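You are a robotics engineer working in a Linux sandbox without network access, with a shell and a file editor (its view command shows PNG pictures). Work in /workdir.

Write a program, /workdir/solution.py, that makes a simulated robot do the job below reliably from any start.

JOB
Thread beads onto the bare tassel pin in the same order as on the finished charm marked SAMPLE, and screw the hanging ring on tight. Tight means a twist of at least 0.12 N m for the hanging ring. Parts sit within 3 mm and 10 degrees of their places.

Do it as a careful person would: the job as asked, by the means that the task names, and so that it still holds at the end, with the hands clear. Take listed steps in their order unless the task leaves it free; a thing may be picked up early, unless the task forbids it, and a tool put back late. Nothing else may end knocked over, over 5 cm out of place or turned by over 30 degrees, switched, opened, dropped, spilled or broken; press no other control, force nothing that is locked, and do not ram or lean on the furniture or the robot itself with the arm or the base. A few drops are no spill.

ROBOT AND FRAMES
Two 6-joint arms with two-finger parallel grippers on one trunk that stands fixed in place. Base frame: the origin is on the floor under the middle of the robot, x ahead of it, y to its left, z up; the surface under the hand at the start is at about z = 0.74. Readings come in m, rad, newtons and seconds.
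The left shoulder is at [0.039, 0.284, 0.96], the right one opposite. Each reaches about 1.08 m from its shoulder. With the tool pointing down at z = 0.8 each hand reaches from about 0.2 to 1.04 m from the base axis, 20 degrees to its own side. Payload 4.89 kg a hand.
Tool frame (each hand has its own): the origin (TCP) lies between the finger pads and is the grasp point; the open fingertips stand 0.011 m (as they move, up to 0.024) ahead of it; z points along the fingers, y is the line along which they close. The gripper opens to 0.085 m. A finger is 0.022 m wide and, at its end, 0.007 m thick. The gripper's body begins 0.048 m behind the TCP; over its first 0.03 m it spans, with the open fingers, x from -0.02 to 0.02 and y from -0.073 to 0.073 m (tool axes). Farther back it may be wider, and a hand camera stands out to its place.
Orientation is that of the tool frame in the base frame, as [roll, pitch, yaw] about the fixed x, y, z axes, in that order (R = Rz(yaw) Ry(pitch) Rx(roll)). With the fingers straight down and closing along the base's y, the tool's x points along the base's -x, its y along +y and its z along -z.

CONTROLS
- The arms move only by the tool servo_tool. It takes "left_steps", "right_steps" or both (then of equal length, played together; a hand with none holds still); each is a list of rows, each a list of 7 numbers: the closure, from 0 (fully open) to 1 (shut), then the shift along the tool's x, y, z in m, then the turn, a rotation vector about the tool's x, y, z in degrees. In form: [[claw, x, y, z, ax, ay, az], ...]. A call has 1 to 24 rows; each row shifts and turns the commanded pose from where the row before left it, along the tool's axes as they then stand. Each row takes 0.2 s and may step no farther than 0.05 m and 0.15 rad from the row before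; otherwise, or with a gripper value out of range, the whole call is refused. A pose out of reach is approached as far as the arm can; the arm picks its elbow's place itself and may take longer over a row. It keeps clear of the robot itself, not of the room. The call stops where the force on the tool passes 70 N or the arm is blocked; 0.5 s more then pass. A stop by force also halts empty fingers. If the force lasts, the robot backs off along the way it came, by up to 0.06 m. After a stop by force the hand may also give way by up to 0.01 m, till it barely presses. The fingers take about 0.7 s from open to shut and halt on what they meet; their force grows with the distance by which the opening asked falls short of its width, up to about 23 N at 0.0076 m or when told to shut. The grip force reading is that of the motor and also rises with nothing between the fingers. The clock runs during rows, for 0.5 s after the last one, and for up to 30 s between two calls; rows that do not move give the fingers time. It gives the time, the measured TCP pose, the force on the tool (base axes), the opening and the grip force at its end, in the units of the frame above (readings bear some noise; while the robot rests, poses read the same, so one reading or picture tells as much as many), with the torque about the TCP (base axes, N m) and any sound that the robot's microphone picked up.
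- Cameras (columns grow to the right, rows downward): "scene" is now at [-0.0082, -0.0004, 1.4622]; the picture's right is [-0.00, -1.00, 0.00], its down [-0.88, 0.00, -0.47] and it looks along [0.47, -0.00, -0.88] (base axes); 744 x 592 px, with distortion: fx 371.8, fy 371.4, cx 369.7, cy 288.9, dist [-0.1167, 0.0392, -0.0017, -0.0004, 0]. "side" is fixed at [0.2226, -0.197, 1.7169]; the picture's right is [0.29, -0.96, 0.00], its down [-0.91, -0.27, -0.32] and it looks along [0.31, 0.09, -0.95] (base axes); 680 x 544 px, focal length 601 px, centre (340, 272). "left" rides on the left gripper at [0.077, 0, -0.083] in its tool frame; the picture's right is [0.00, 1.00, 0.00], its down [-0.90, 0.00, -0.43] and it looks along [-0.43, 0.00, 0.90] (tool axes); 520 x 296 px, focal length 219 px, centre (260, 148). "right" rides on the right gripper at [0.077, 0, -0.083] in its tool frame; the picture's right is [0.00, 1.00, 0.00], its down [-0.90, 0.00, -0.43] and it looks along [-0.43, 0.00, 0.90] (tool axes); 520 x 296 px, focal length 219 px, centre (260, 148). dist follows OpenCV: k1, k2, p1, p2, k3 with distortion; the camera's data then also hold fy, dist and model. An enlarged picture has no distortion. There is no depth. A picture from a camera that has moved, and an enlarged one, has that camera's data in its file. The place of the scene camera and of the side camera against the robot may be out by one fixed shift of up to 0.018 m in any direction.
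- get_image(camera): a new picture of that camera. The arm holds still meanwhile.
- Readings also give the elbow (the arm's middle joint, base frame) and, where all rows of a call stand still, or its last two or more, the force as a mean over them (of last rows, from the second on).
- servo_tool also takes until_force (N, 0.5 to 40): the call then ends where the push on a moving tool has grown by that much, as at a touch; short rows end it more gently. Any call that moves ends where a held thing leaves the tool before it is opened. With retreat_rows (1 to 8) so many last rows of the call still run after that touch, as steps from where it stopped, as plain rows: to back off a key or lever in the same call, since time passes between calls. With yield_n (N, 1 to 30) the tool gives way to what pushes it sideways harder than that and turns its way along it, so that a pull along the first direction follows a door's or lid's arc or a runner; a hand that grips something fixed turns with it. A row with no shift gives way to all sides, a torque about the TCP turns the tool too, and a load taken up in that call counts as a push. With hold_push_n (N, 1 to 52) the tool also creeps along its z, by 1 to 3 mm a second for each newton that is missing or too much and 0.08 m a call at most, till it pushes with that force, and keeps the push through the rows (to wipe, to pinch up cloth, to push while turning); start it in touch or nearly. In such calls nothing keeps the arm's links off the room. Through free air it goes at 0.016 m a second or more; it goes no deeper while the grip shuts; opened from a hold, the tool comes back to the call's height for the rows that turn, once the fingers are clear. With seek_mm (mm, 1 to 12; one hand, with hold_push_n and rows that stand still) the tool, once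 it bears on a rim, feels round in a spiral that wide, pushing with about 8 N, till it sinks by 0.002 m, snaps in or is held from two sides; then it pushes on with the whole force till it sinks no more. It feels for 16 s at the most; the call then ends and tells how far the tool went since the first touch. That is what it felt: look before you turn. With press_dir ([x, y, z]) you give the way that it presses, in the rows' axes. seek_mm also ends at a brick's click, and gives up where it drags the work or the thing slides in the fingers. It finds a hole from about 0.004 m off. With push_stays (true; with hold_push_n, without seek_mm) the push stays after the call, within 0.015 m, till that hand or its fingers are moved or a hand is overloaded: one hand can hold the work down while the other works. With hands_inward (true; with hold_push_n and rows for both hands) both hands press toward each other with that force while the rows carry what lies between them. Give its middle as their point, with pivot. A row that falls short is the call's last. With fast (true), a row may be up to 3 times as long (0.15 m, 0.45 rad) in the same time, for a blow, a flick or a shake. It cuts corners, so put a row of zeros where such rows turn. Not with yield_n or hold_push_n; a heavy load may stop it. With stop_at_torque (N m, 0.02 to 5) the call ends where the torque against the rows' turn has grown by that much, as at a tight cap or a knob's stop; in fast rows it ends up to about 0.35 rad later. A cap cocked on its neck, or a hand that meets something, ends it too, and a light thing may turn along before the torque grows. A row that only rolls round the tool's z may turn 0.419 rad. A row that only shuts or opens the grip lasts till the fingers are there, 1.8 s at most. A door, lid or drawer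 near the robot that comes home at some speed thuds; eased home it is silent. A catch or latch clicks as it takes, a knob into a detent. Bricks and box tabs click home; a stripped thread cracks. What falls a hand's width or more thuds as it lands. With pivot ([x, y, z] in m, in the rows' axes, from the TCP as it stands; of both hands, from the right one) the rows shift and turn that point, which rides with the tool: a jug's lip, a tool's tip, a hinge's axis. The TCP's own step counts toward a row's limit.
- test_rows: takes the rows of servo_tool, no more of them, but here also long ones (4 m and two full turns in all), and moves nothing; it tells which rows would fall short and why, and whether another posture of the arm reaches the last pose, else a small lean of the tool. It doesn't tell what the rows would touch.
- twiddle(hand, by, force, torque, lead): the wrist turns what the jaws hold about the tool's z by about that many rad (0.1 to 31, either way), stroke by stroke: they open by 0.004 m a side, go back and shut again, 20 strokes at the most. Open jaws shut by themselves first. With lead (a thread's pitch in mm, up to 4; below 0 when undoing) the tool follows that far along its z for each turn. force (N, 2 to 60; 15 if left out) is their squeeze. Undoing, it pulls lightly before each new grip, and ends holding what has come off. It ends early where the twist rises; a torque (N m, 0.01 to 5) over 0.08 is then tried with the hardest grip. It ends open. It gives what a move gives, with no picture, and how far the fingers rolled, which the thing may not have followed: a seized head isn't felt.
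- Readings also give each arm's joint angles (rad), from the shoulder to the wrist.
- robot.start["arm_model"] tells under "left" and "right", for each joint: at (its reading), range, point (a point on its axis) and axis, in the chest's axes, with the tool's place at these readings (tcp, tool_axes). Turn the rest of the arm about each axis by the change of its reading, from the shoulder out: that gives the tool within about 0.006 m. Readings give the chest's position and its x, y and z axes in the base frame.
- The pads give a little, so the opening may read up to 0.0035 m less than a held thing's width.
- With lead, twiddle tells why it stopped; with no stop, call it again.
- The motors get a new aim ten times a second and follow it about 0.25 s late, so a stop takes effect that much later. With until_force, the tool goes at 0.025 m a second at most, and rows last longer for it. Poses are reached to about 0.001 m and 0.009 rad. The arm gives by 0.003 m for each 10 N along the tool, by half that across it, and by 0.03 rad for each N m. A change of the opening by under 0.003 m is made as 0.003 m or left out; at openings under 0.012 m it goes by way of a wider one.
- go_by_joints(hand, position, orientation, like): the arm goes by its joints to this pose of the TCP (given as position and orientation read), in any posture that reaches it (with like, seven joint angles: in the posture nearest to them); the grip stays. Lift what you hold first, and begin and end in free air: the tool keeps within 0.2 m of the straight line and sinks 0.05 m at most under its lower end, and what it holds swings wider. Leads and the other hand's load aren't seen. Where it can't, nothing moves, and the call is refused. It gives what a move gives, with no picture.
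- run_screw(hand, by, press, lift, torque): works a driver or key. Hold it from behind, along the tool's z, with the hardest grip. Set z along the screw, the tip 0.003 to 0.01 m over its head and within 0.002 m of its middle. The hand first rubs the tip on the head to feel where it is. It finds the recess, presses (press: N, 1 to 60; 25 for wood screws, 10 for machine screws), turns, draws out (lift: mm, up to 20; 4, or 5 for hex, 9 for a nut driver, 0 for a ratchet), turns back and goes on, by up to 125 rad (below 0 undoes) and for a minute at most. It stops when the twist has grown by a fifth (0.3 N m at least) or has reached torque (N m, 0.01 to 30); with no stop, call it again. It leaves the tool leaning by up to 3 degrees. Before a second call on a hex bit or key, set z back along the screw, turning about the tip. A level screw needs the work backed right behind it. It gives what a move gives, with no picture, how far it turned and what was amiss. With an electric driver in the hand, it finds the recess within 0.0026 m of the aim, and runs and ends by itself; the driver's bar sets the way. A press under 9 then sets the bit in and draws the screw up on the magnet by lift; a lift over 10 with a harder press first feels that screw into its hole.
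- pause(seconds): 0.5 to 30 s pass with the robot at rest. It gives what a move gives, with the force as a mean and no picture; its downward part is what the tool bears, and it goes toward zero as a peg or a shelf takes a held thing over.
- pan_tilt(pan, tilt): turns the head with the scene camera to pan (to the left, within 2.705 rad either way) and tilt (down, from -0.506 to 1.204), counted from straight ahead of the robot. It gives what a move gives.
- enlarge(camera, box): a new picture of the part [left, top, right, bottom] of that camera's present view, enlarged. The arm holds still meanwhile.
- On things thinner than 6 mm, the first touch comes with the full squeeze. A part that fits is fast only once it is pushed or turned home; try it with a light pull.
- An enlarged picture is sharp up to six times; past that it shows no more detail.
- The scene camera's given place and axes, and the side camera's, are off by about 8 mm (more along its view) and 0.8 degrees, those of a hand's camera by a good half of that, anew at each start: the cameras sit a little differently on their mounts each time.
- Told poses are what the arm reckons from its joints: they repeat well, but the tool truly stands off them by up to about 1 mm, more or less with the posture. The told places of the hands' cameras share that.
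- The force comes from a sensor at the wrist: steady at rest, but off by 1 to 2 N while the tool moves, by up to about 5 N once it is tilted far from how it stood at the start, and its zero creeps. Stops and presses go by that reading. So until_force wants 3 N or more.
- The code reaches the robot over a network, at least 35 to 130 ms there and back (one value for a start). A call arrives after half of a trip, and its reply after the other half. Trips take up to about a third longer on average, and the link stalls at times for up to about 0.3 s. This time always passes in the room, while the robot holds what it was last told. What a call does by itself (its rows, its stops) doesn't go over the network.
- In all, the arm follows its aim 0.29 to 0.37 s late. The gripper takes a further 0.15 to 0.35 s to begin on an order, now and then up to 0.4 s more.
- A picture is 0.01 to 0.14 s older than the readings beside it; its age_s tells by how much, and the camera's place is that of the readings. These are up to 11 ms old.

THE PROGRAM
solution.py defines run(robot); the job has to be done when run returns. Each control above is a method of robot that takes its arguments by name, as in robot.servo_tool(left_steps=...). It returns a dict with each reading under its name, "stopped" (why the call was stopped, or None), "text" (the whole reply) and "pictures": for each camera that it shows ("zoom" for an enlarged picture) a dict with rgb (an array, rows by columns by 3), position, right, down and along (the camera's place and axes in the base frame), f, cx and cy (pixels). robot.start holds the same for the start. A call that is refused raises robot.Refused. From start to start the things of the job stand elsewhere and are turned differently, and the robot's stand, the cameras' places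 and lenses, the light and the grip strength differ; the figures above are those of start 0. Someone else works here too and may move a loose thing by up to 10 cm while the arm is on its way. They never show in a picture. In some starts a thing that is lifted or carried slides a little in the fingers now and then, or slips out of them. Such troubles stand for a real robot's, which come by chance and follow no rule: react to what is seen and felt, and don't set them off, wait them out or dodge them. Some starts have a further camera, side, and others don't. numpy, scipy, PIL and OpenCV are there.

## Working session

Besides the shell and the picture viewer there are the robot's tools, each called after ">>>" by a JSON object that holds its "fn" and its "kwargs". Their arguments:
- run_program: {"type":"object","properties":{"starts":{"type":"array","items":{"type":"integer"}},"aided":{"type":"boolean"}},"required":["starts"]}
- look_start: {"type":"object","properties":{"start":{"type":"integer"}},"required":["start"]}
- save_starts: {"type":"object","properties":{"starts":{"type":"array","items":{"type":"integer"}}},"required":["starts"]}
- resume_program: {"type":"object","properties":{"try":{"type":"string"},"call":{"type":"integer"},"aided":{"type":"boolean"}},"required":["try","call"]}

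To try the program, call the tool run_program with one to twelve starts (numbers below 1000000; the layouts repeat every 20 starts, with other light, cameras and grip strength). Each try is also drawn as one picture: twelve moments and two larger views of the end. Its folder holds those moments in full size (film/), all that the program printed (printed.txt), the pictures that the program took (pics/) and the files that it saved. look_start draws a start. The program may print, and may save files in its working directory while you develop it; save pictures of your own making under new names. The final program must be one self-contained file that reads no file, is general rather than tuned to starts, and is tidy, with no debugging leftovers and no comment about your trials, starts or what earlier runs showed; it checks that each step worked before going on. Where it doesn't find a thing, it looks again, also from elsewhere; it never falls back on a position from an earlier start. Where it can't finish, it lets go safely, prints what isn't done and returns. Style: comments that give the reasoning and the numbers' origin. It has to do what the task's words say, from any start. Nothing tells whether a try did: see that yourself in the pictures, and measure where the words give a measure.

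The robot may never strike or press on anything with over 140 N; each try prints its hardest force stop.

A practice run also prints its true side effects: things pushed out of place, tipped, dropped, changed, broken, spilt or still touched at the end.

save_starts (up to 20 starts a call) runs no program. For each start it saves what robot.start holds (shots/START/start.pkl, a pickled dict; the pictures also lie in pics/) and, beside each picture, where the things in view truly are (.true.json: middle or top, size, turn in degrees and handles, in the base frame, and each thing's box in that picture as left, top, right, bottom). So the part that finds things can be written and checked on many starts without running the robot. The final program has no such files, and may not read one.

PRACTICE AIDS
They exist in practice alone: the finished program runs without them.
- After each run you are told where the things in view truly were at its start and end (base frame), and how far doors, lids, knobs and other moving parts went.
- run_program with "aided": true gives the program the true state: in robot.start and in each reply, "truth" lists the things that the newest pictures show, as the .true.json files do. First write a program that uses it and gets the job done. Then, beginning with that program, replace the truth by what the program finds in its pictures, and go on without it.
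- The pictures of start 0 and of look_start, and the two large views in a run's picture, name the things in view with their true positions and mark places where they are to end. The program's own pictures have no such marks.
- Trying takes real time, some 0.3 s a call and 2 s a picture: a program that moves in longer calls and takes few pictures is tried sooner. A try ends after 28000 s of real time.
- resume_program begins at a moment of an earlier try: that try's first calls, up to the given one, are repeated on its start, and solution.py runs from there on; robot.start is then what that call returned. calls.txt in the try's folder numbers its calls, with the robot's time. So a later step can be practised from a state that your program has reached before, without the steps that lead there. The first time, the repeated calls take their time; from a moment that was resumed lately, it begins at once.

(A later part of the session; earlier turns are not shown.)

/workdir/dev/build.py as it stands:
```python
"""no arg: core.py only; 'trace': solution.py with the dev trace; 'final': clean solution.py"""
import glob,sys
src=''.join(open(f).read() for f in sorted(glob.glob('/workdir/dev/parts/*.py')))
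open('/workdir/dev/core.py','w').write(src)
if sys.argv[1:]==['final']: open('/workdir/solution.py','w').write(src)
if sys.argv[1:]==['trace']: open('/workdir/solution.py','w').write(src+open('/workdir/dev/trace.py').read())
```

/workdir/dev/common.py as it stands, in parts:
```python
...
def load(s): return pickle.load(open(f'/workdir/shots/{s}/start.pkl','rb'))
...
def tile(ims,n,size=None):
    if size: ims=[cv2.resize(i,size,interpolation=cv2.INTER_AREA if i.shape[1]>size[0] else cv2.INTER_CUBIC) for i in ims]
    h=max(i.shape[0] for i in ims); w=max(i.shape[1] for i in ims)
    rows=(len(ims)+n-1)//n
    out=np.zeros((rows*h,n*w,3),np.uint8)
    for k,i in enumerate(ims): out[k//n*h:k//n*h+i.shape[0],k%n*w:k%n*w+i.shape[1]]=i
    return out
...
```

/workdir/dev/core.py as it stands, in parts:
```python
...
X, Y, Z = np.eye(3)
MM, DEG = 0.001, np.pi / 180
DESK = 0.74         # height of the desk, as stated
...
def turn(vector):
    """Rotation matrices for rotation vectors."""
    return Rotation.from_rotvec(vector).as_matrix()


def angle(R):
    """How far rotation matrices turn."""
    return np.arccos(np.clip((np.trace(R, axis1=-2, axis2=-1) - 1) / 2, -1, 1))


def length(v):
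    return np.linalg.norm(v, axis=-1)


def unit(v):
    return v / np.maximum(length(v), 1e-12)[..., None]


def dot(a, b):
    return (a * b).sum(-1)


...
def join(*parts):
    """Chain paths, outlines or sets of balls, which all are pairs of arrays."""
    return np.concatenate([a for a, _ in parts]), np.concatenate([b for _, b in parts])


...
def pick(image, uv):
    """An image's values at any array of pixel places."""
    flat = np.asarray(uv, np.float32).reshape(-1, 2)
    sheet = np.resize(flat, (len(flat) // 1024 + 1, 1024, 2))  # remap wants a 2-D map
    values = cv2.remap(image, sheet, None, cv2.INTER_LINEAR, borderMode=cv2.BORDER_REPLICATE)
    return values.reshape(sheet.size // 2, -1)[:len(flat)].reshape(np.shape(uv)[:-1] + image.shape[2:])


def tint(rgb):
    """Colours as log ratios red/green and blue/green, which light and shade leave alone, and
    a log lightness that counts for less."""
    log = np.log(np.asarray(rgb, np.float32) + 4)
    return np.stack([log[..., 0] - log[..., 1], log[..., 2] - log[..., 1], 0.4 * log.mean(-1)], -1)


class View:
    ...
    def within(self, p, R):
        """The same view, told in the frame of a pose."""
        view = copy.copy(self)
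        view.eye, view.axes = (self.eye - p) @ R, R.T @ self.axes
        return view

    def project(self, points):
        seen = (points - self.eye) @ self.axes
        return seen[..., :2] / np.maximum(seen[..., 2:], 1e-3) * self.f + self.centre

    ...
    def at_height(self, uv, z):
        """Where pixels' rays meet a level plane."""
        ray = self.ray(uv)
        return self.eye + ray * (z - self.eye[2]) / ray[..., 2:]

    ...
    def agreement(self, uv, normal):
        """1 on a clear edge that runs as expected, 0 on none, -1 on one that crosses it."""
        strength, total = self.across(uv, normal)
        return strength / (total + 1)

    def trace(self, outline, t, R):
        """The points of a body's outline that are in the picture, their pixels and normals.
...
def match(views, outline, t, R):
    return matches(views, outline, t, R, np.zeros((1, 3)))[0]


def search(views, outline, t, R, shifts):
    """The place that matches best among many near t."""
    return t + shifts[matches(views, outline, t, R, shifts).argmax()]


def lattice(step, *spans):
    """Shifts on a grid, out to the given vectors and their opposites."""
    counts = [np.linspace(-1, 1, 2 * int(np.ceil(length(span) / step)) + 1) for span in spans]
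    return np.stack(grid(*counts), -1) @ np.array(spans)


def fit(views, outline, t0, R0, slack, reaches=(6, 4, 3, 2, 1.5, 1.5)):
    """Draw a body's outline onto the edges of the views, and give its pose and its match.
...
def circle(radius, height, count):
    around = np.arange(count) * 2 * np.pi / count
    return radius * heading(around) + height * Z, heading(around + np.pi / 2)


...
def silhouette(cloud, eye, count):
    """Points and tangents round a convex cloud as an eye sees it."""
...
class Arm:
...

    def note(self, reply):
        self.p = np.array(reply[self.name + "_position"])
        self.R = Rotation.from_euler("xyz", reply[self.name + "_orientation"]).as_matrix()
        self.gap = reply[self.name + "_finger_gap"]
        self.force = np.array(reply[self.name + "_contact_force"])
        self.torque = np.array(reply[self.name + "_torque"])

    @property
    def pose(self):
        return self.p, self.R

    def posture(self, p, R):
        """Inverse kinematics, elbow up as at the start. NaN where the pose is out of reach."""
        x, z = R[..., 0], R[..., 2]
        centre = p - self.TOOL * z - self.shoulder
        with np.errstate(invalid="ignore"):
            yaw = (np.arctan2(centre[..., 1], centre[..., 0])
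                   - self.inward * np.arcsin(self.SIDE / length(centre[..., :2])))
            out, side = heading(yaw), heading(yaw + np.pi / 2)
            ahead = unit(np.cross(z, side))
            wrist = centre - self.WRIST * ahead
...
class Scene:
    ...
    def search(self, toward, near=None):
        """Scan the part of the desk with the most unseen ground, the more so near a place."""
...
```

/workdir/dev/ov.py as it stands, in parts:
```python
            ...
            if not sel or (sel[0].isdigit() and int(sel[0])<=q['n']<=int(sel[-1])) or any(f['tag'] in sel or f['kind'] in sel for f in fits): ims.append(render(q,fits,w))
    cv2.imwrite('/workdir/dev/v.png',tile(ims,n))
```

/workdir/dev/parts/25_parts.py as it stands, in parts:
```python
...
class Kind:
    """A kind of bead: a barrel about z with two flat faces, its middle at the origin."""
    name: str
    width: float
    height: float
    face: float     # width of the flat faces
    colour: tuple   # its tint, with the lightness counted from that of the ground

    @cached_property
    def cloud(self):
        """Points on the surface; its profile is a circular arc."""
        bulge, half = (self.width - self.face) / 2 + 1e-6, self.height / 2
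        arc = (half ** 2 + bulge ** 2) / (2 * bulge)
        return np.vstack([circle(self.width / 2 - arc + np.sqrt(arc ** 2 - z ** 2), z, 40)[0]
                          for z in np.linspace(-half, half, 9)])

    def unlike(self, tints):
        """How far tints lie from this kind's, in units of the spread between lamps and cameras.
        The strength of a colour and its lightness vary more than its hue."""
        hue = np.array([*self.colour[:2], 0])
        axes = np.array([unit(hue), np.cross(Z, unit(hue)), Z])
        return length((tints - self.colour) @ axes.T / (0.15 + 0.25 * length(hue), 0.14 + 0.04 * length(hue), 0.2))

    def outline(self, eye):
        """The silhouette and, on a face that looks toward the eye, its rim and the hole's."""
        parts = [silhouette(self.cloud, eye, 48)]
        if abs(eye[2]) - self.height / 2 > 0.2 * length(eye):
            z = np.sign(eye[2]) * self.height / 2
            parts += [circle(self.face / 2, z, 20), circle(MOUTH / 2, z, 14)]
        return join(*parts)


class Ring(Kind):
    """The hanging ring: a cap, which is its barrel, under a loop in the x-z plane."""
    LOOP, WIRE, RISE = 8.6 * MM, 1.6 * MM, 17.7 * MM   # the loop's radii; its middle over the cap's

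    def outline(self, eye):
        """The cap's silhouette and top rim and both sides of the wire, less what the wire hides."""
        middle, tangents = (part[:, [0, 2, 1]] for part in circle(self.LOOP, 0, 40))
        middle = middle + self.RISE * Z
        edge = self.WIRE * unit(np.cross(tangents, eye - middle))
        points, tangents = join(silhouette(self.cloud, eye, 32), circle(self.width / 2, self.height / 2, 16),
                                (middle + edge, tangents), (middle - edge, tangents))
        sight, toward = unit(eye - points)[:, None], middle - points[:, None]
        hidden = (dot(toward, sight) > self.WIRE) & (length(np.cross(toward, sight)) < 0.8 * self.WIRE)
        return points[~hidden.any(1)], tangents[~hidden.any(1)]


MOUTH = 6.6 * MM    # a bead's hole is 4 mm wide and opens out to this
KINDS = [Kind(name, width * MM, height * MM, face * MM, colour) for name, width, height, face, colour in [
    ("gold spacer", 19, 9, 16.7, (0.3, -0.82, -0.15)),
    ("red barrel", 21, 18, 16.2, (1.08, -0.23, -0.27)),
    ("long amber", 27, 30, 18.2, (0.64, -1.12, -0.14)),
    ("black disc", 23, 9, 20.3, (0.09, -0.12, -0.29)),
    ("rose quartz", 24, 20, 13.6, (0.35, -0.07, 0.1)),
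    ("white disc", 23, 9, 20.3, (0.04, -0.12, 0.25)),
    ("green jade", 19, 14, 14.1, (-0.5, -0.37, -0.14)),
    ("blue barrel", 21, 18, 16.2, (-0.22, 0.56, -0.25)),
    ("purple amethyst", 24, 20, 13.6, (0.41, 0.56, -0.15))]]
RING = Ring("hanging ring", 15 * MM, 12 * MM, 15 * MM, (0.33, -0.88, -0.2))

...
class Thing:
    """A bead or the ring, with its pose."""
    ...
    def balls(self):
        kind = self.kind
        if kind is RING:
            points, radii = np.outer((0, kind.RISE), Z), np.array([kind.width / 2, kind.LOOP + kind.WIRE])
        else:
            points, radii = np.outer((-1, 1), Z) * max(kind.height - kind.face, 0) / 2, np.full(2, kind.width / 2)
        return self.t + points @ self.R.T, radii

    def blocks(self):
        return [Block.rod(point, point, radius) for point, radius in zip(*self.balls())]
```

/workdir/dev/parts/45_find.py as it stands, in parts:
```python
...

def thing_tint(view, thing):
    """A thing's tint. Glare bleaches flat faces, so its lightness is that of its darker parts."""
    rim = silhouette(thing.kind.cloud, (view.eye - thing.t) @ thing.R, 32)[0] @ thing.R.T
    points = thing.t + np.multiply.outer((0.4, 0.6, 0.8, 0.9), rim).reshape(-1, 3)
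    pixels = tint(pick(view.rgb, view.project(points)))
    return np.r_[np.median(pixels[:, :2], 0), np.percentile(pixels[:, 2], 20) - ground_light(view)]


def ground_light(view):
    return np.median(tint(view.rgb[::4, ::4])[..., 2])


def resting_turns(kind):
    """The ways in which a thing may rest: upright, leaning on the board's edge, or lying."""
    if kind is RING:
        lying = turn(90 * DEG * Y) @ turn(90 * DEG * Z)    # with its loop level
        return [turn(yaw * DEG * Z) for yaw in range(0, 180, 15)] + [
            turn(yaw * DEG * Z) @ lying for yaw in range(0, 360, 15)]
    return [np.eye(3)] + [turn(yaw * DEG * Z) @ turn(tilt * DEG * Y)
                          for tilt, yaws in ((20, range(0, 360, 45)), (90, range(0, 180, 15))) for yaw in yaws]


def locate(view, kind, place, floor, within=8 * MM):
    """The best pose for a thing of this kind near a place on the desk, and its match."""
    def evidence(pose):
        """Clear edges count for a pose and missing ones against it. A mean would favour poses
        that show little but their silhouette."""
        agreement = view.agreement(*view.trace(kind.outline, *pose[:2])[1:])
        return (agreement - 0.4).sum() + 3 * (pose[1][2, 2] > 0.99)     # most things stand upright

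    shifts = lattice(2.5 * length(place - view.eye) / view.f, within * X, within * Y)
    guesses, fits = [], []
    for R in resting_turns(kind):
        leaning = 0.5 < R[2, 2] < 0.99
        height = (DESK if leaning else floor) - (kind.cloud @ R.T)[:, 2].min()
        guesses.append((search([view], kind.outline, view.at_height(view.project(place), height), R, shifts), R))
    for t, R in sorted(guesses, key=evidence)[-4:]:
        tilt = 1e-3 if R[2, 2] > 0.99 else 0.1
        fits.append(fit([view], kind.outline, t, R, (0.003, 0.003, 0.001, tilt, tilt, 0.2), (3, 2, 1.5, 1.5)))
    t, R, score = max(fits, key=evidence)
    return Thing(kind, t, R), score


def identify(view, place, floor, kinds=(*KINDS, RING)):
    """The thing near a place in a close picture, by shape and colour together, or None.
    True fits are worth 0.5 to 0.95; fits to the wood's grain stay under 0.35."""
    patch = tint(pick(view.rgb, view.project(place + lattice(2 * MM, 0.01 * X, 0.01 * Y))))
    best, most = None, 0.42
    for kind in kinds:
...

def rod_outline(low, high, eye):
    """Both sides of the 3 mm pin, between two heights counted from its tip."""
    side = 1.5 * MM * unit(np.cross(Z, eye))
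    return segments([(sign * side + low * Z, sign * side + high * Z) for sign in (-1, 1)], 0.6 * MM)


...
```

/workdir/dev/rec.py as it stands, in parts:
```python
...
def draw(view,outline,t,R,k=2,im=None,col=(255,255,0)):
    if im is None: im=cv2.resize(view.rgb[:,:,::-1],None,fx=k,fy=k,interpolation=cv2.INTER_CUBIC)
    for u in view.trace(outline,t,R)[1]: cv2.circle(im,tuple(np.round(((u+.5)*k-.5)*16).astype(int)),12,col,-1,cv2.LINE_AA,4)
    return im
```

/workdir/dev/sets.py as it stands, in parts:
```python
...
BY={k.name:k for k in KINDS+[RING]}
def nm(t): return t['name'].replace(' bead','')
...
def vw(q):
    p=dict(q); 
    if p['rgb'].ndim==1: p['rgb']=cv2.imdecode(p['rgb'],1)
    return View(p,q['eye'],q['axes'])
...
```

```bash
cd /workdir; cp -r dev/parts dev/parts_016; python - <<'E'
import re
def sub(path,old,new,count=1):
    s=open(path).read(); assert old in s,(path,old); open(path,'w').write(s.replace(old,new,count))
P='dev/parts/'
# ---- parts
sub(P+'25_parts.py','''    LOOP, WIRE, RISE = 8.6 * MM, 1.6 * MM, 17.7 * MM   # the loop's radii; its middle over the cap's

    def outline(self, eye):
        """The cap's silhouette and top rim and both sides of the wire, less what the wire hides."""
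        middle, tangents = (part[:, [0, 2, 1]] for part in circle(self.LOOP, 0, 40))
        middle = middle + self.RISE * Z
        edge = self.WIRE * unit(np.cross(tangents, eye - middle))
        points, tangents = join(silhouette(self.cloud, eye, 32), circle(self.width / 2, self.height / 2, 16),
                                (middle + edge, tangents), (middle - edge, tangents))
        sight, toward = unit(eye - points)[:, None], middle - points[:, None]
        hidden = (dot(toward, sight) > self.WIRE) & (length(np.cross(toward, sight)) < 0.8 * self.WIRE)
        return points[~hidden.any(1)], tangents[~hidden.any(1)]
''','''    LOOP, WIRE, RISE = 8.6 * MM, 1.9 * MM, 17.7 * MM    # the loop's radii; its middle over the cap's
    SPAN = 2 * (LOOP + WIRE)

    def outline(self, eye):
        """The cap's silhouette and nearer rim and both sides of the wire, less what is hidden."""
        middle, tangents = (part[:, [0, 2, 1]] for part in circle(self.LOOP, 0, 40))
        middle = middle + self.RISE * Z
        edge = self.WIRE * unit(np.cross(tangents, eye - middle))
        points, tangents = join(silhouette(self.cloud, eye, 32),
                                circle(self.width / 2, np.sign(eye[2]) * self.height / 2, 16),
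                                (middle + edge, tangents), (middle - edge, tangents))
        balls, radii = join((middle, np.full(40, self.WIRE)), ([np.zeros(3)], [self.width / 2]))
        sight, toward = unit(eye - points)[:, None], balls - points[:, None]
        hidden = ((dot(toward, sight) > radii) & (length(np.cross(toward, sight)) < 0.8 * radii)).any(1)
        return points[~hidden], tangents[~hidden]
''')
sub(P+'25_parts.py','''KINDS = [Kind''','''# Sizes in mm and tints, as measured in close pictures.
KINDS = [Kind''')
for a,b in [('(0.3, -0.82, -0.15)','(0.33, -0.88, -0.16)'),('(1.08, -0.23, -0.27)','(1.12, -0.33, -0.26)'),('(0.64, -1.12, -0.14)','(0.64, -1.15, -0.1)'),
  ('(0.09, -0.12, -0.29)','(0.08, -0.08, -0.25)'),('(0.35, -0.07, 0.1)','(0.37, -0.08, 0.1)'),('(0.04, -0.12, 0.25)','(0.04, -0.1, 0.28)'),
  ('(-0.5, -0.37, -0.14)','(-0.55, -0.38, -0.14)'),('(-0.22, 0.56, -0.25)','(-0.19, 0.52, -0.21)'),('(0.41, 0.56, -0.15)','(0.41, 0.53, -0.15)'),('(0.33, -0.88, -0.2)','(0.4, -0.98, -0.23)')]: sub(P+'25_parts.py',a,b)
sub(P+'25_parts.py','''np.array([kind.width / 2, kind.LOOP + kind.WIRE])''','''np.array([kind.width, kind.SPAN]) / 2''')
sub(P+'25_parts.py','''    def blocks(self):
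''','''    @property
    def middle(self):
        return self.balls()[0].mean(0)

    def blocks(self):
''')
# ---- find
s=open(P+'45_find.py').read()
a=s.index('def thing_tint'); b=s.index('def rod_outline')
s=s[:a]+'''def ground_light(view):
    return np.median(tint(view.rgb[::4, ::4])[..., 2])


def thing_tint(view, thing):
    """The tint of a thing's darker third, since glare can bleach a whole flat face."""
    rim = silhouette(thing.kind.cloud, (view.eye - thing.t) @ thing.R, 32)[0] @ thing.R.T
    points = thing.t + np.multiply.outer(np.arange(0.4, 0.96, 0.05), rim).reshape(-1, 3)
    pixels = tint(pick(view.rgb, view.project(points)))
    darker = pixels[np.argsort(pixels[:, 2])[len(pixels) // 20:len(pixels) * 7 // 20]]
    return np.median(darker, 0) - ground_light(view) * Z


def evidence(view, outline, t, R):
    """Clear edges count for a pose and missing ones against it. A mean would favour poses
    that show little but their silhouette."""
    return (view.agreement(*view.trace(outline, t, R)[1:]) - 0.3).sum()


def resting_turns(kind):
    """The ways in which a thing may rest: upright, leaning on the board's edge, or lying."""
    if kind is RING:
        lying = turn(104 * DEG * Y) @ turn(90 * DEG * Z)    # on its cap's rim and its loop's end
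        return [turn(yaw * DEG * Z) for yaw in range(0, 180, 15)] + [
            turn(yaw * DEG * Z) @ lying for yaw in range(0, 360, 10)]
    return [np.eye(3)] + [turn(yaw * DEG * Z) @ turn(tilt * DEG * Y)
                          for tilt, yaws in ((20, range(0, 360, 45)), (90, range(0, 180, 15))) for yaw in yaws]


def locate(view, kind, place, floor):
    """The best pose for a thing of this kind with its middle near a place, and its match."""
    def worth(pose):
        return evidence(view, kind.outline, *pose[:2]) + 3 * (pose[1][2, 2] > 0.99)     # most stand upright

    shifts = lattice(2.5 * length(place - view.eye) / view.f, 8 * MM * X, 8 * MM * Y)
    guesses, fits = [], []
    for R in resting_turns(kind):
        leaning = 0.5 < R[2, 2] < 0.99
        height = (DESK if leaning else floor) - (kind.cloud @ R.T)[:, 2].min()
        middle = Thing(kind, np.zeros(3), R).middle
        t = view.at_height(view.project(place), height + middle[2]) - middle
        guesses.append((search([view], kind.outline, t, R, shifts), R))
    for t, R in sorted(guesses, key=worth)[-4:]:
        tilt = 1e-3 if R[2, 2] > 0.99 else 0.1
        fits.append(fit([view], kind.outline, t, R, (0.003, 0.003, 0.0003, tilt, tilt, 0.2), (3, 2, 1.5, 1.5)))
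    t, R, score = max(fits, key=worth)
    return Thing(kind, t, R), score


def identify(view, place, floor, kinds=(*KINDS, RING)):
    """The thing near a place in a close picture, by shape and colour together, or None.
    True fits are worth 0.5 to 0.95; fits to the wood's grain stay under 0.35."""
    patch = tint(pick(view.rgb, view.project(place + lattice(2 * MM, 0.01 * X, 0.01 * Y))))
    best, most = None, 0.42
    for kind in kinds:
        patch[:, 2] = kind.colour[2]
        if np.percentile(kind.unlike(patch), 10) < 1.5:     # enough of its hue to be worth a fit
            thing, score = locate(view, kind, place, floor)
            miss = kind.unlike(thing_tint(view, thing))
            if miss < 2.5 and score - 0.2 * miss > most:
                best, most = thing, score - 0.2 * miss
    return best


def find_held(view, held, gap, way):
    """Where a thing sits between the pads, and its match; all in the tool frame. The pads centre
    it, but it may have turned about the line of closing and slid along them. One picture tells
    too little of the distance, so it has to be told which way it can have slid."""
    def outline(eye):
        points, tangents = held.kind.outline(eye)
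        keep = np.abs(points @ held.R[1]) < gap / 2 - 0.8 * MM     # the pads hide its sides
        return points[keep], tangents[keep]

    def worth(guess):
        """Most of the time nothing has moved."""
        return (evidence(view, outline, *guess[:2]) - 0.3 * length(guess[0] - t) / MM
                - 0.1 * angle(R.T @ guess[1]) / DEG)

    way = unit(way * (1, 0, 1))
    frame = np.stack([np.cross(Y, way), Y, way], 1)
    view, t, R = view.within(np.zeros(3), frame), held.t * (1, 0, 1) @ frame, frame.T @ held.R
    shifts = lattice(0.4 * MM, 0.4 * MM * Y, 10 * MM * Z)
    guesses = [(search([view], outline, t, S, shifts), S) for S in turn(np.outer(range(-48, 49, 4), DEG * Y)) @ R]
    fits = [fit([view], outline, *guess, (1e-5, 0.0005, 0.002, 0.05, 0.05, 0.05), (3, 2, 1.5, 1.5))
            for guess in sorted(guesses, key=worth)[-3:] + [(t, R)]]
    t, R, score = max(fits, key=worth)
    return Thing(held.kind, frame @ t, frame @ R), score


'''+s[b:]
open(P+'45_find.py','w').write(s)
E
python dev/build.py
cat > dev/t_held.py <<'E'
"""in-hand fits on logged pictures; prior = truth-averaged pose, optionally displaced"""
import sys; sys.path.insert(0,'/workdir/dev')
from sets import *
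_,held=pickle.load(open('/tmp/sets.pkl','rb'))
slide,rot=float(sys.argv[1]),float(sys.argv[2]); E=[]; last=None
groups=[]
for q,e,T in held:
    key=(q['run'],e['kind'])
    if key!=last or q['n']-groups[-1][-1][0]['n']>12: groups.append([])
    last=key; groups[-1].append((q,e,T))
for g in groups:
    q0,e0,T0=g[0]; k=BY[e0['kind']]; R0=e0['R0']
    t=np.mean([(np.array(T['centre'])-q['p'])@q['R'] for q,e,T in g],0)-R0[:,2]*.0115*(k is RING)
    for q,e,T in g[:4]:
        up=Z@q['R']
        h=Thing(k,t+slide*MM*unit(up*(1,0,1)),turn(rot*DEG*Y)@R0)
        r,sc=find_held(vw(q).within(q['p'],q['R']),h,q['gap'],up)
        d=q['R']@(r.t-t)*1000; a=Rotation.from_matrix(r.R@R0.T).as_rotvec(degrees=True)
        E.append((length(d[:2]),abs(d[2]),abs(a[1]),sc))
        if length(d)>1.6 or abs(a[1])>6 or sc<.5: print(q['run'],q['n'],k.name,d.round(1),a.round(0),round(sc,2),'true tilt',T['tilt'])
E=np.array(E); print(len(E),np.percentile(E,[0,50,90,100],axis=0).round(2))
E
time python dev/t_held.py 0 0;  python dev/t_held.py 4 15
```

```text
015_start1 203 rose quartz [ 0.1  0.5 -2.1] [ 0. -1.  0.] 0.71 true tilt 1
015_start1 296 hanging ring [ 0.5  0.8 -6.1] [-1. 48. -1.] 0.75 true tilt 0
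016_start0 121 red barrel [-0.1  0.1 -1.7] [-0.  1. -0.] 0.87 true tilt 0
016_start0 297 hanging ring [-0.3 -0.  -0.5] [ 1. 12. -2.] 0.66 true tilt 0
016_start18 115 long amber [ 0.  -0.1 -2.8] [-1.  5.  0.] 0.45 true tilt 96
016_start4 165 black disc [ 0.1 -0.6 -1.6] [-0. -1. -0.] 0.87 true tilt 20
016_start4 214 white disc [-0.   0.  -1.3] [ 0. -7.  0.] 0.78 true tilt 1
016_start7 278 hanging ring [0.2 0.1 0.1] [ 0. -6.  1.] 0.73 true tilt 101
162 [[ 0.02  0.02  0.04  0.45]
 [ 0.21  0.55  0.7   0.83]
 [ 0.59  1.29  2.13  0.94]
 [ 0.94  6.06 48.04  0.98]]
015_start1 203 rose quartz [ 0.1  0.5 -2.7] [0. 1. 0.] 0.72 true tilt 1
015_start1 296 hanging ring [ 0.5  0.8 -5.7] [-1. 51. -1.] 0.74 true tilt 0
016_start0 121 red barrel [-0.1  0.1 -1.8] [-0.  1. -0.] 0.86 true tilt 0
016_start0 126 red barrel [ 0.2  0.1 -2. ] [-0.  2.  0.] 0.82 true tilt 1
016_start0 297 hanging ring [-0.4 -0.  -0.4] [ 1. 11. -2.] 0.67 true tilt 0
016_start0 302 hanging ring [-0.3  0.  -0.7] [ 1. 15. -2.] 0.59 true tilt 1
016_start0 304 hanging ring [-0.4  0.  -0.5] [ 1. 15. -2.] 0.58 true tilt 1
016_start12 63 gold spacer [ 0.1  0.1 -1.6] [-0.  1. -0.] 0.86 true tilt 0
016_start18 115 long amber [ 0. -0. -3.] [-1.  6.  0.] 0.49 true tilt 96
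016_start2 313 rose quartz [-0.1  0.2 -0.4] [-0. 11. -0.] 0.58 true tilt 74
016_start4 214 white disc [-0.   0.  -1.2] [ 0. -7.  0.] 0.78 true tilt 1
016_start4 286 hanging ring [-0.3  0.5 -1. ] [-0.  3. -1.] 0.49 true tilt 1
016_start7 89 red barrel [ 0.2  0.  -0.2] [ 1. -6.  2.] 0.79 true tilt 85
016_start7 252 hanging ring [-0.3 -0.5 -6.1] [-0. 63.  1.] 0.69 true tilt 31
016_start7 278 hanging ring [0.2 0.1 0.3] [ 0. -7.  1.] 0.74 true tilt 101
162 [[ 0.02  0.    0.01  0.49]
 [ 0.21  0.56  0.86  0.83]
 [ 0.61  1.31  2.97  0.94]
 [ 0.92  6.15 62.89  0.98]]
real	0m9.430s
user	0m8.917s
sys	0m0.677s
```

```bash
cd /workdir; python - <<'E'
s=open('dev/parts/25_parts.py').read()
a=s.index('''    def outline(self, eye):
        """The cap's'''); b=s.index('MOUTH = ')
s=s[:a]+'''    @cached_property
    def wire(self):
        """Points along the middle of the wire, and its tangents."""
        points, tangents = (part[:, [0, 2, 1]] for part in circle(self.LOOP, 0, 32))
        return points + self.RISE * Z, tangents

    @cached_property
    def loop(self):
        """Points on the loop's outer side."""
        rims = [circle(self.LOOP + self.WIRE * np.cos(a), self.WIRE * np.sin(a), 48)[0] for a in np.linspace(-1.6, 1.6, 9)]
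        return np.vstack(rims)[:, [0, 2, 1]] + self.RISE * Z

    def outline(self, eye):
        """The cap's silhouette and nearer rim and the loop's outer and inner edge, less what is hidden."""
        middle, tangents = self.wire
        edge = self.WIRE * unit(np.cross(tangents, eye - middle))
        inward = dot(edge, self.RISE * Z - middle) / (self.WIRE * self.LOOP)
        inner = np.abs(inward) > 0.25   # seen edge-on, the loop shows no opening
        points, tangents = join(silhouette(self.cloud, eye, 32), silhouette(self.loop, eye, 48),
                                circle(self.width / 2, np.sign(eye[2]) * self.height / 2, 20),
                                ((middle + edge * np.sign(inward)[:, None])[inner], tangents[inner]))
        balls, radii = join((middle, np.full(len(middle), self.WIRE)), ([np.zeros(3)], [self.width / 2]))
        sight, toward = unit(eye - points)[:, None], balls - points[:, None]
        hidden = ((dot(toward, sight) > radii) & (length(np.cross(toward, sight)) < 0.85 * radii)).any(1)
        return points[~hidden], tangents[~hidden]


'''+s[b:]
open('dev/parts/25_parts.py','w').write(s)
E
python dev/build.py; python dev/t_held.py 0 0 | grep -v "barrel\|disc";  python dev/t_held.py 4 15| grep -v "barrel\|disc"; python dev/t_held.py 3 -12| grep -v "barrel\|disc"
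cat > dev/t_id.py <<'E'
import sys; sys.path.insert(0,'/workdir/dev')
from sets import *
from multiprocessing import Pool
close,_=pickle.load(open('/tmp/sets.pkl','rb'))
only=sys.argv[1:] 
def one(i):
    q,T=close[i]
    if q['point'][2]>.78 or (only and not(T and nm(T).startswith(tuple(only)))): return None
    floor=DESK+(.006 if (T and T['foot_top_z'][0]>.743) else 0); place=q['point']
    if T and nm(T)=='hanging ring' and abs(place[2]-.75)>1e-4: place=place+.7*(np.array(T['centre'])-place)
    r=identify(vw(q),place,floor)
    if not T: return r and ('FALSE',q['run'],q['n'],r.kind.name,place.round(3))
    if not r: return 'MISS',q['run'],q['n'],nm(T),T['tilt'],((np.array(T['centre'])-place)*1000).round(0)
    if r.kind.name!=nm(T): return 'WRONG',q['run'],q['n'],nm(T),T['tilt'],r.kind.name
    e=(r.t+r.R[:,2]*.0115*(r.kind is RING)-T['centre'])*1000; tilt=np.degrees(np.arccos(abs(r.R[2,2]).clip(0,1))); tt=min(T['tilt'],180-T['tilt'])
    if length(e)>3.5 or abs(tilt-tt)>7: return 'OFF',q['run'],q['n'],nm(T),T['tilt'],round(tilt),e.round(1)
    return 'ok',
with Pool(2) as p: R=[r for r in p.map(one,range(len(close)),8) if r]
for r in R:
    if r[0]!='ok': print(*r)
print(sum(r[0]=='ok' for r in R),'ok')
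E
time OMP_NUM_THREADS=1 python dev/t_id.py
```

```text
015_start1 203 rose quartz [ 0.1  0.5 -2.1] [ 0. -1.  0.] 0.71 true tilt 1
016_start18 115 long amber [ 0.  -0.1 -2.8] [-1.  5.  0.] 0.45 true tilt 96
016_start7 278 hanging ring [-0.1 -0.1  0.9] [  0. -11.  -0.] 0.72 true tilt 101
162 [[ 0.02  0.02  0.04  0.45]
 [ 0.2   0.58  0.7   0.83]
 [ 0.58  1.29  2.13  0.94]
 [ 0.81  2.8  11.06  0.98]]
015_start1 203 rose quartz [ 0.1  0.5 -2.7] [0. 1. 0.] 0.72 true tilt 1
016_start12 63 gold spacer [ 0.1  0.1 -1.6] [-0.  1. -0.] 0.86 true tilt 0
016_start18 115 long amber [ 0. -0. -3.] [-1.  6.  0.] 0.49 true tilt 96
016_start2 313 rose quartz [-0.1  0.2 -0.4] [-0. 11. -0.] 0.58 true tilt 74
016_start7 278 hanging ring [-0.1 -0.   1. ] [  0. -12.  -0.] 0.71 true tilt 101
162 [[ 0.02  0.    0.01  0.49]
 [ 0.2   0.59  0.87  0.83]
 [ 0.58  1.29  2.06  0.94]
 [ 0.8   2.96 11.59  0.98]]
015_start1 203 rose quartz [ 0.1  0.5 -2.3] [ 0. -0.  0.] 0.71 true tilt 1
016_start18 115 long amber [-0.   0.  -2.9] [-1.  8.  0.] 0.47 true tilt 96
016_start7 278 hanging ring [-0.1 -0.1  0.9] [  0. -11.  -0.] 0.72 true tilt 101
162 [[ 0.01  0.01  0.02  0.47]
 [ 0.2   0.55  0.8   0.83]
 [ 0.58  1.29  2.33  0.94]
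 [ 0.81  2.89 11.08  0.98]]
OFF 016_start18 109 long amber 95 0 [-4.   0.1  3. ]
WRONG 016_start18 125 hanging ring 0 gold spacer
MISS 016_start2 283 rose quartz 0 [  1. -12.   6.]
WRONG 016_start3 99 white disc 0 black disc
MISS 016_start8 121 long amber 85 [-12.   4.   2.]
MISS 016_start8 179 long amber 85 [-10.   6.   2.]
MISS 016_start8 284 long amber 85 [-10.   4.   2.]
346 ok
real	1m46.210s
user	3m26.891s
sys	0m2.347s
```

```bash
cd /workdir; cat > dev/see.py <<'E'
"""see.py run:n ... -> v.png of these pictures with a fresh identify"""
import sys; sys.path.insert(0,'/workdir/dev')
from sets import *; from common import tile
ims=[]
for a in sys.argv[1:]:
    run,n=a.split(':'); L=pickle.load(open(f'/workdir/runs/{run}/log.pkl','rb'))
    q=[e for e in L if e['tag']=='view' and e['n']==int(n)][0]; v=vw(q)
    im=cv2.resize(v.rgb[:,:,::-1],None,fx=2,fy=2,interpolation=cv2.INTER_CUBIC)
    if q['point'][2]<.78:
        r=identify(v,q['point'],DESK)
        if r: draw(v,r.kind.outline,r.t,r.R,2,im); a+=' '+r.kind.name+str(thing_tint(v,r).round(2))
    cv2.circle(im,tuple((v.project(q['point'])*2).astype(int)),4,(0,0,255),-1)
    im=cv2.resize(im,(520,296),interpolation=cv2.INTER_AREA); cv2.putText(im,a,(3,12),0,.45,(0,255,0)); ims.append(im)
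cv2.imwrite('/workdir/dev/v.png',tile(ims,3))
E
python dev/see.py 016_start18:109 016_start18:115 016_start18:125 016_start2:283 016_start3:99 016_start8:121 016_start8:179 016_start8:284 016_start7:425; grep -n "amber" runs/016_start8/trace.txt | head; grep amber runs/016_start18/trace.txt
```

```text
17:[41 t=27] identify long amber [466.0, 0.0, 750.0] tilt 86/85 err [0.4, 1.3, 1.6]
52:[100 t=103] TROUBLE in reach_for Trouble("the long amber can't be reached")
70:[145 t=142] identify long amber [458.0, 2.0, 750.0] tilt 88/85 err [-1.1, -0.9, 1.6]
71:[145 t=142] TROUBLE in reach_for Trouble("the long amber can't be reached")
80:[165 t=157] identify long amber [466.0, 0.0, 750.0] tilt 90/85 err [1.0, 0.4, 1.5]
82:[166 t=157] TROUBLE in reach_for Trouble("the long amber can't be reached")
96:[194 t=179] identify long amber [452.0, 2.0, 750.0] tilt 85/85 err [1.4, -0.5, 1.6]
100:[197 t=179] TROUBLE in reach_for Trouble("the long amber can't be reached")
113:[221 t=199] identify long amber [466.0, 0.0, 750.0] tilt 88/85 err [1.0, -0.2, 1.5]
115:[222 t=199] TROUBLE in reach_for Trouble("the long amber can't be reached")
[37 t=24] identify long amber [574.0, -244.0, 750.0] tilt 86/95 err [0.4, 0.9, 1.6]
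[109 t=109] identify long amber [572.4, -242.1, 753.6] tilt 0/95 err [-4.1, 0.1, 3.1]
[109 t=109] == grip long amber right lean 0 [0.0, 0.0, 16.0] [0.1, 0.5, 2.1, 0.0, 0.0, -0.2]
[115 t=119] held long amber [-7.2, 0.0, 23.3] moved [-7.0, 0.1, 7.6] turned [-0.6 30.1  0.2] 0.35
[115 t=119] TROUBLE in inspect Trouble("the long amber can't be made out in the fingers")
[126 t=131] identify long amber [359.8, -118.0, 755.2] tilt 86/95 err [-0.6, 0.1, 1.2]
[126 t=131] == grip long amber right lean -10 [-0.0, -0.0, 16.0] [0.5, 0.3, 2.5, 0.2, -0.0, 0.0]
[132 t=141] held long amber [-0.5, 0.0, 17.0] moved [-0.3, -0.2, 0.7] turned [-0.  -0.4  0.5] 0.85
[138 t=152] held long amber [-0.8, -0.1, 17.6] moved [-0.3, -0.1, 0.6] turned [0.1 0.7 0.5] 0.81
[140 t=153] held long amber [-0.7, -0.0, 17.5] moved [0.1, 0.0, -0.1] turned [-0.1  0.1 -0.1] 0.81
[145 t=164] identify long amber [488.6, -109.7, 893.5] tilt 0/180 err [-0.5, 1.0, -0.2]
```

View /workdir/dev/v.png

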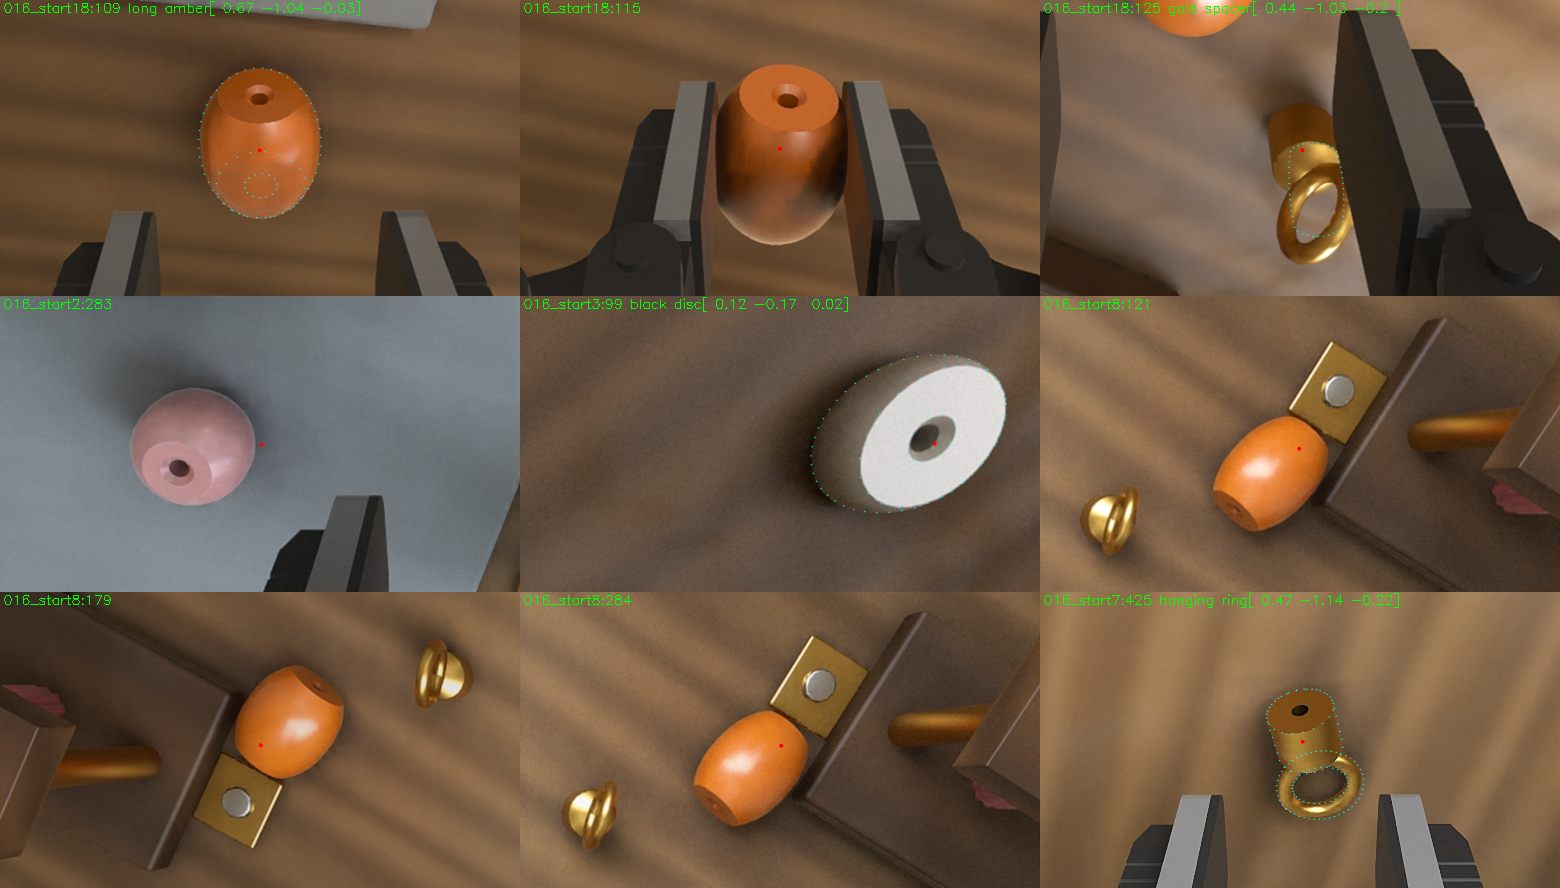

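```bash
cd /workdir; cat dev/data.py | head -40; python - <<'E'
import sys; sys.path.insert(0,'/workdir/dev')
from sets import *
rows=pickle.load(open('/tmp/loc.pkl','rb'))
np.set_printoptions(precision=2)
for name in ('black disc','white disc'):
    A=[]
    for q,T,t,R,sc in rows:
        if nm(T)!=name: continue
        v=vw(q); th=Thing(BY[name],t,R)
        rim=silhouette(th.kind.cloud,(v.eye-t)@R,32)[0]@R.T
        px=tint(pick(v.rgb,v.project(t+np.multiply.outer(np.arange(.4,.96,.05),rim).reshape(-1,3))))[:,2]-ground_light(v)
        A.append(np.percentile(px,[10,20,35,50,80]))
    A=np.array(A); print(name,len(A)); print(np.percentile(A,[0,10,50,90,100],axis=0))
E
```

```text
import sys; sys.path.insert(0,'/workdir/dev')
from rec import *; from common import tile
import glob,os
RUNS=['/workdir/runs/012_start20']+sorted(glob.glob('/workdir/runs/013_*'))
def toolview(q,mount=CAMERA): return View(q,*mount)
def worldview(q,mount): return View(q,q['p']+q['R']@mount[0],q['R']@mount[1])
def cal(run): return pickle.load(open(run+'/cal.pkl','rb'))
BYNAME={k.name:k for k in KINDS+[RING]}
def kind_of(t): return BYNAME[t['name'].replace(' bead','')]
def things(runs=None):
    out=[]
    for run in runs or RUNS:
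        M=cal(run)
        for q in undump(run+'/log.pkl'):
            if q['tag']=='thing': out.append((run[-2:],worldview(q,M[q['hand']]),q['thing']))
    return out
black disc 41
[[-0.41 -0.39 -0.36 -0.34 -0.27]
 [-0.38 -0.27 -0.25 -0.25 -0.24]
 [-0.34 -0.23 -0.2  -0.19 -0.17]
 [-0.29 -0.16 -0.13 -0.12 -0.1 ]
 [-0.17 -0.14  0.09  0.11  0.11]]
white disc 21
[[-0.06  0.02  0.14  0.19  0.19]
 [-0.    0.09  0.22  0.28  0.28]
 [ 0.2   0.3   0.34  0.34  0.35]
 [ 0.29  0.34  0.36  0.36  0.37]
 [ 0.31  0.35  0.36  0.39  0.4 ]]
```

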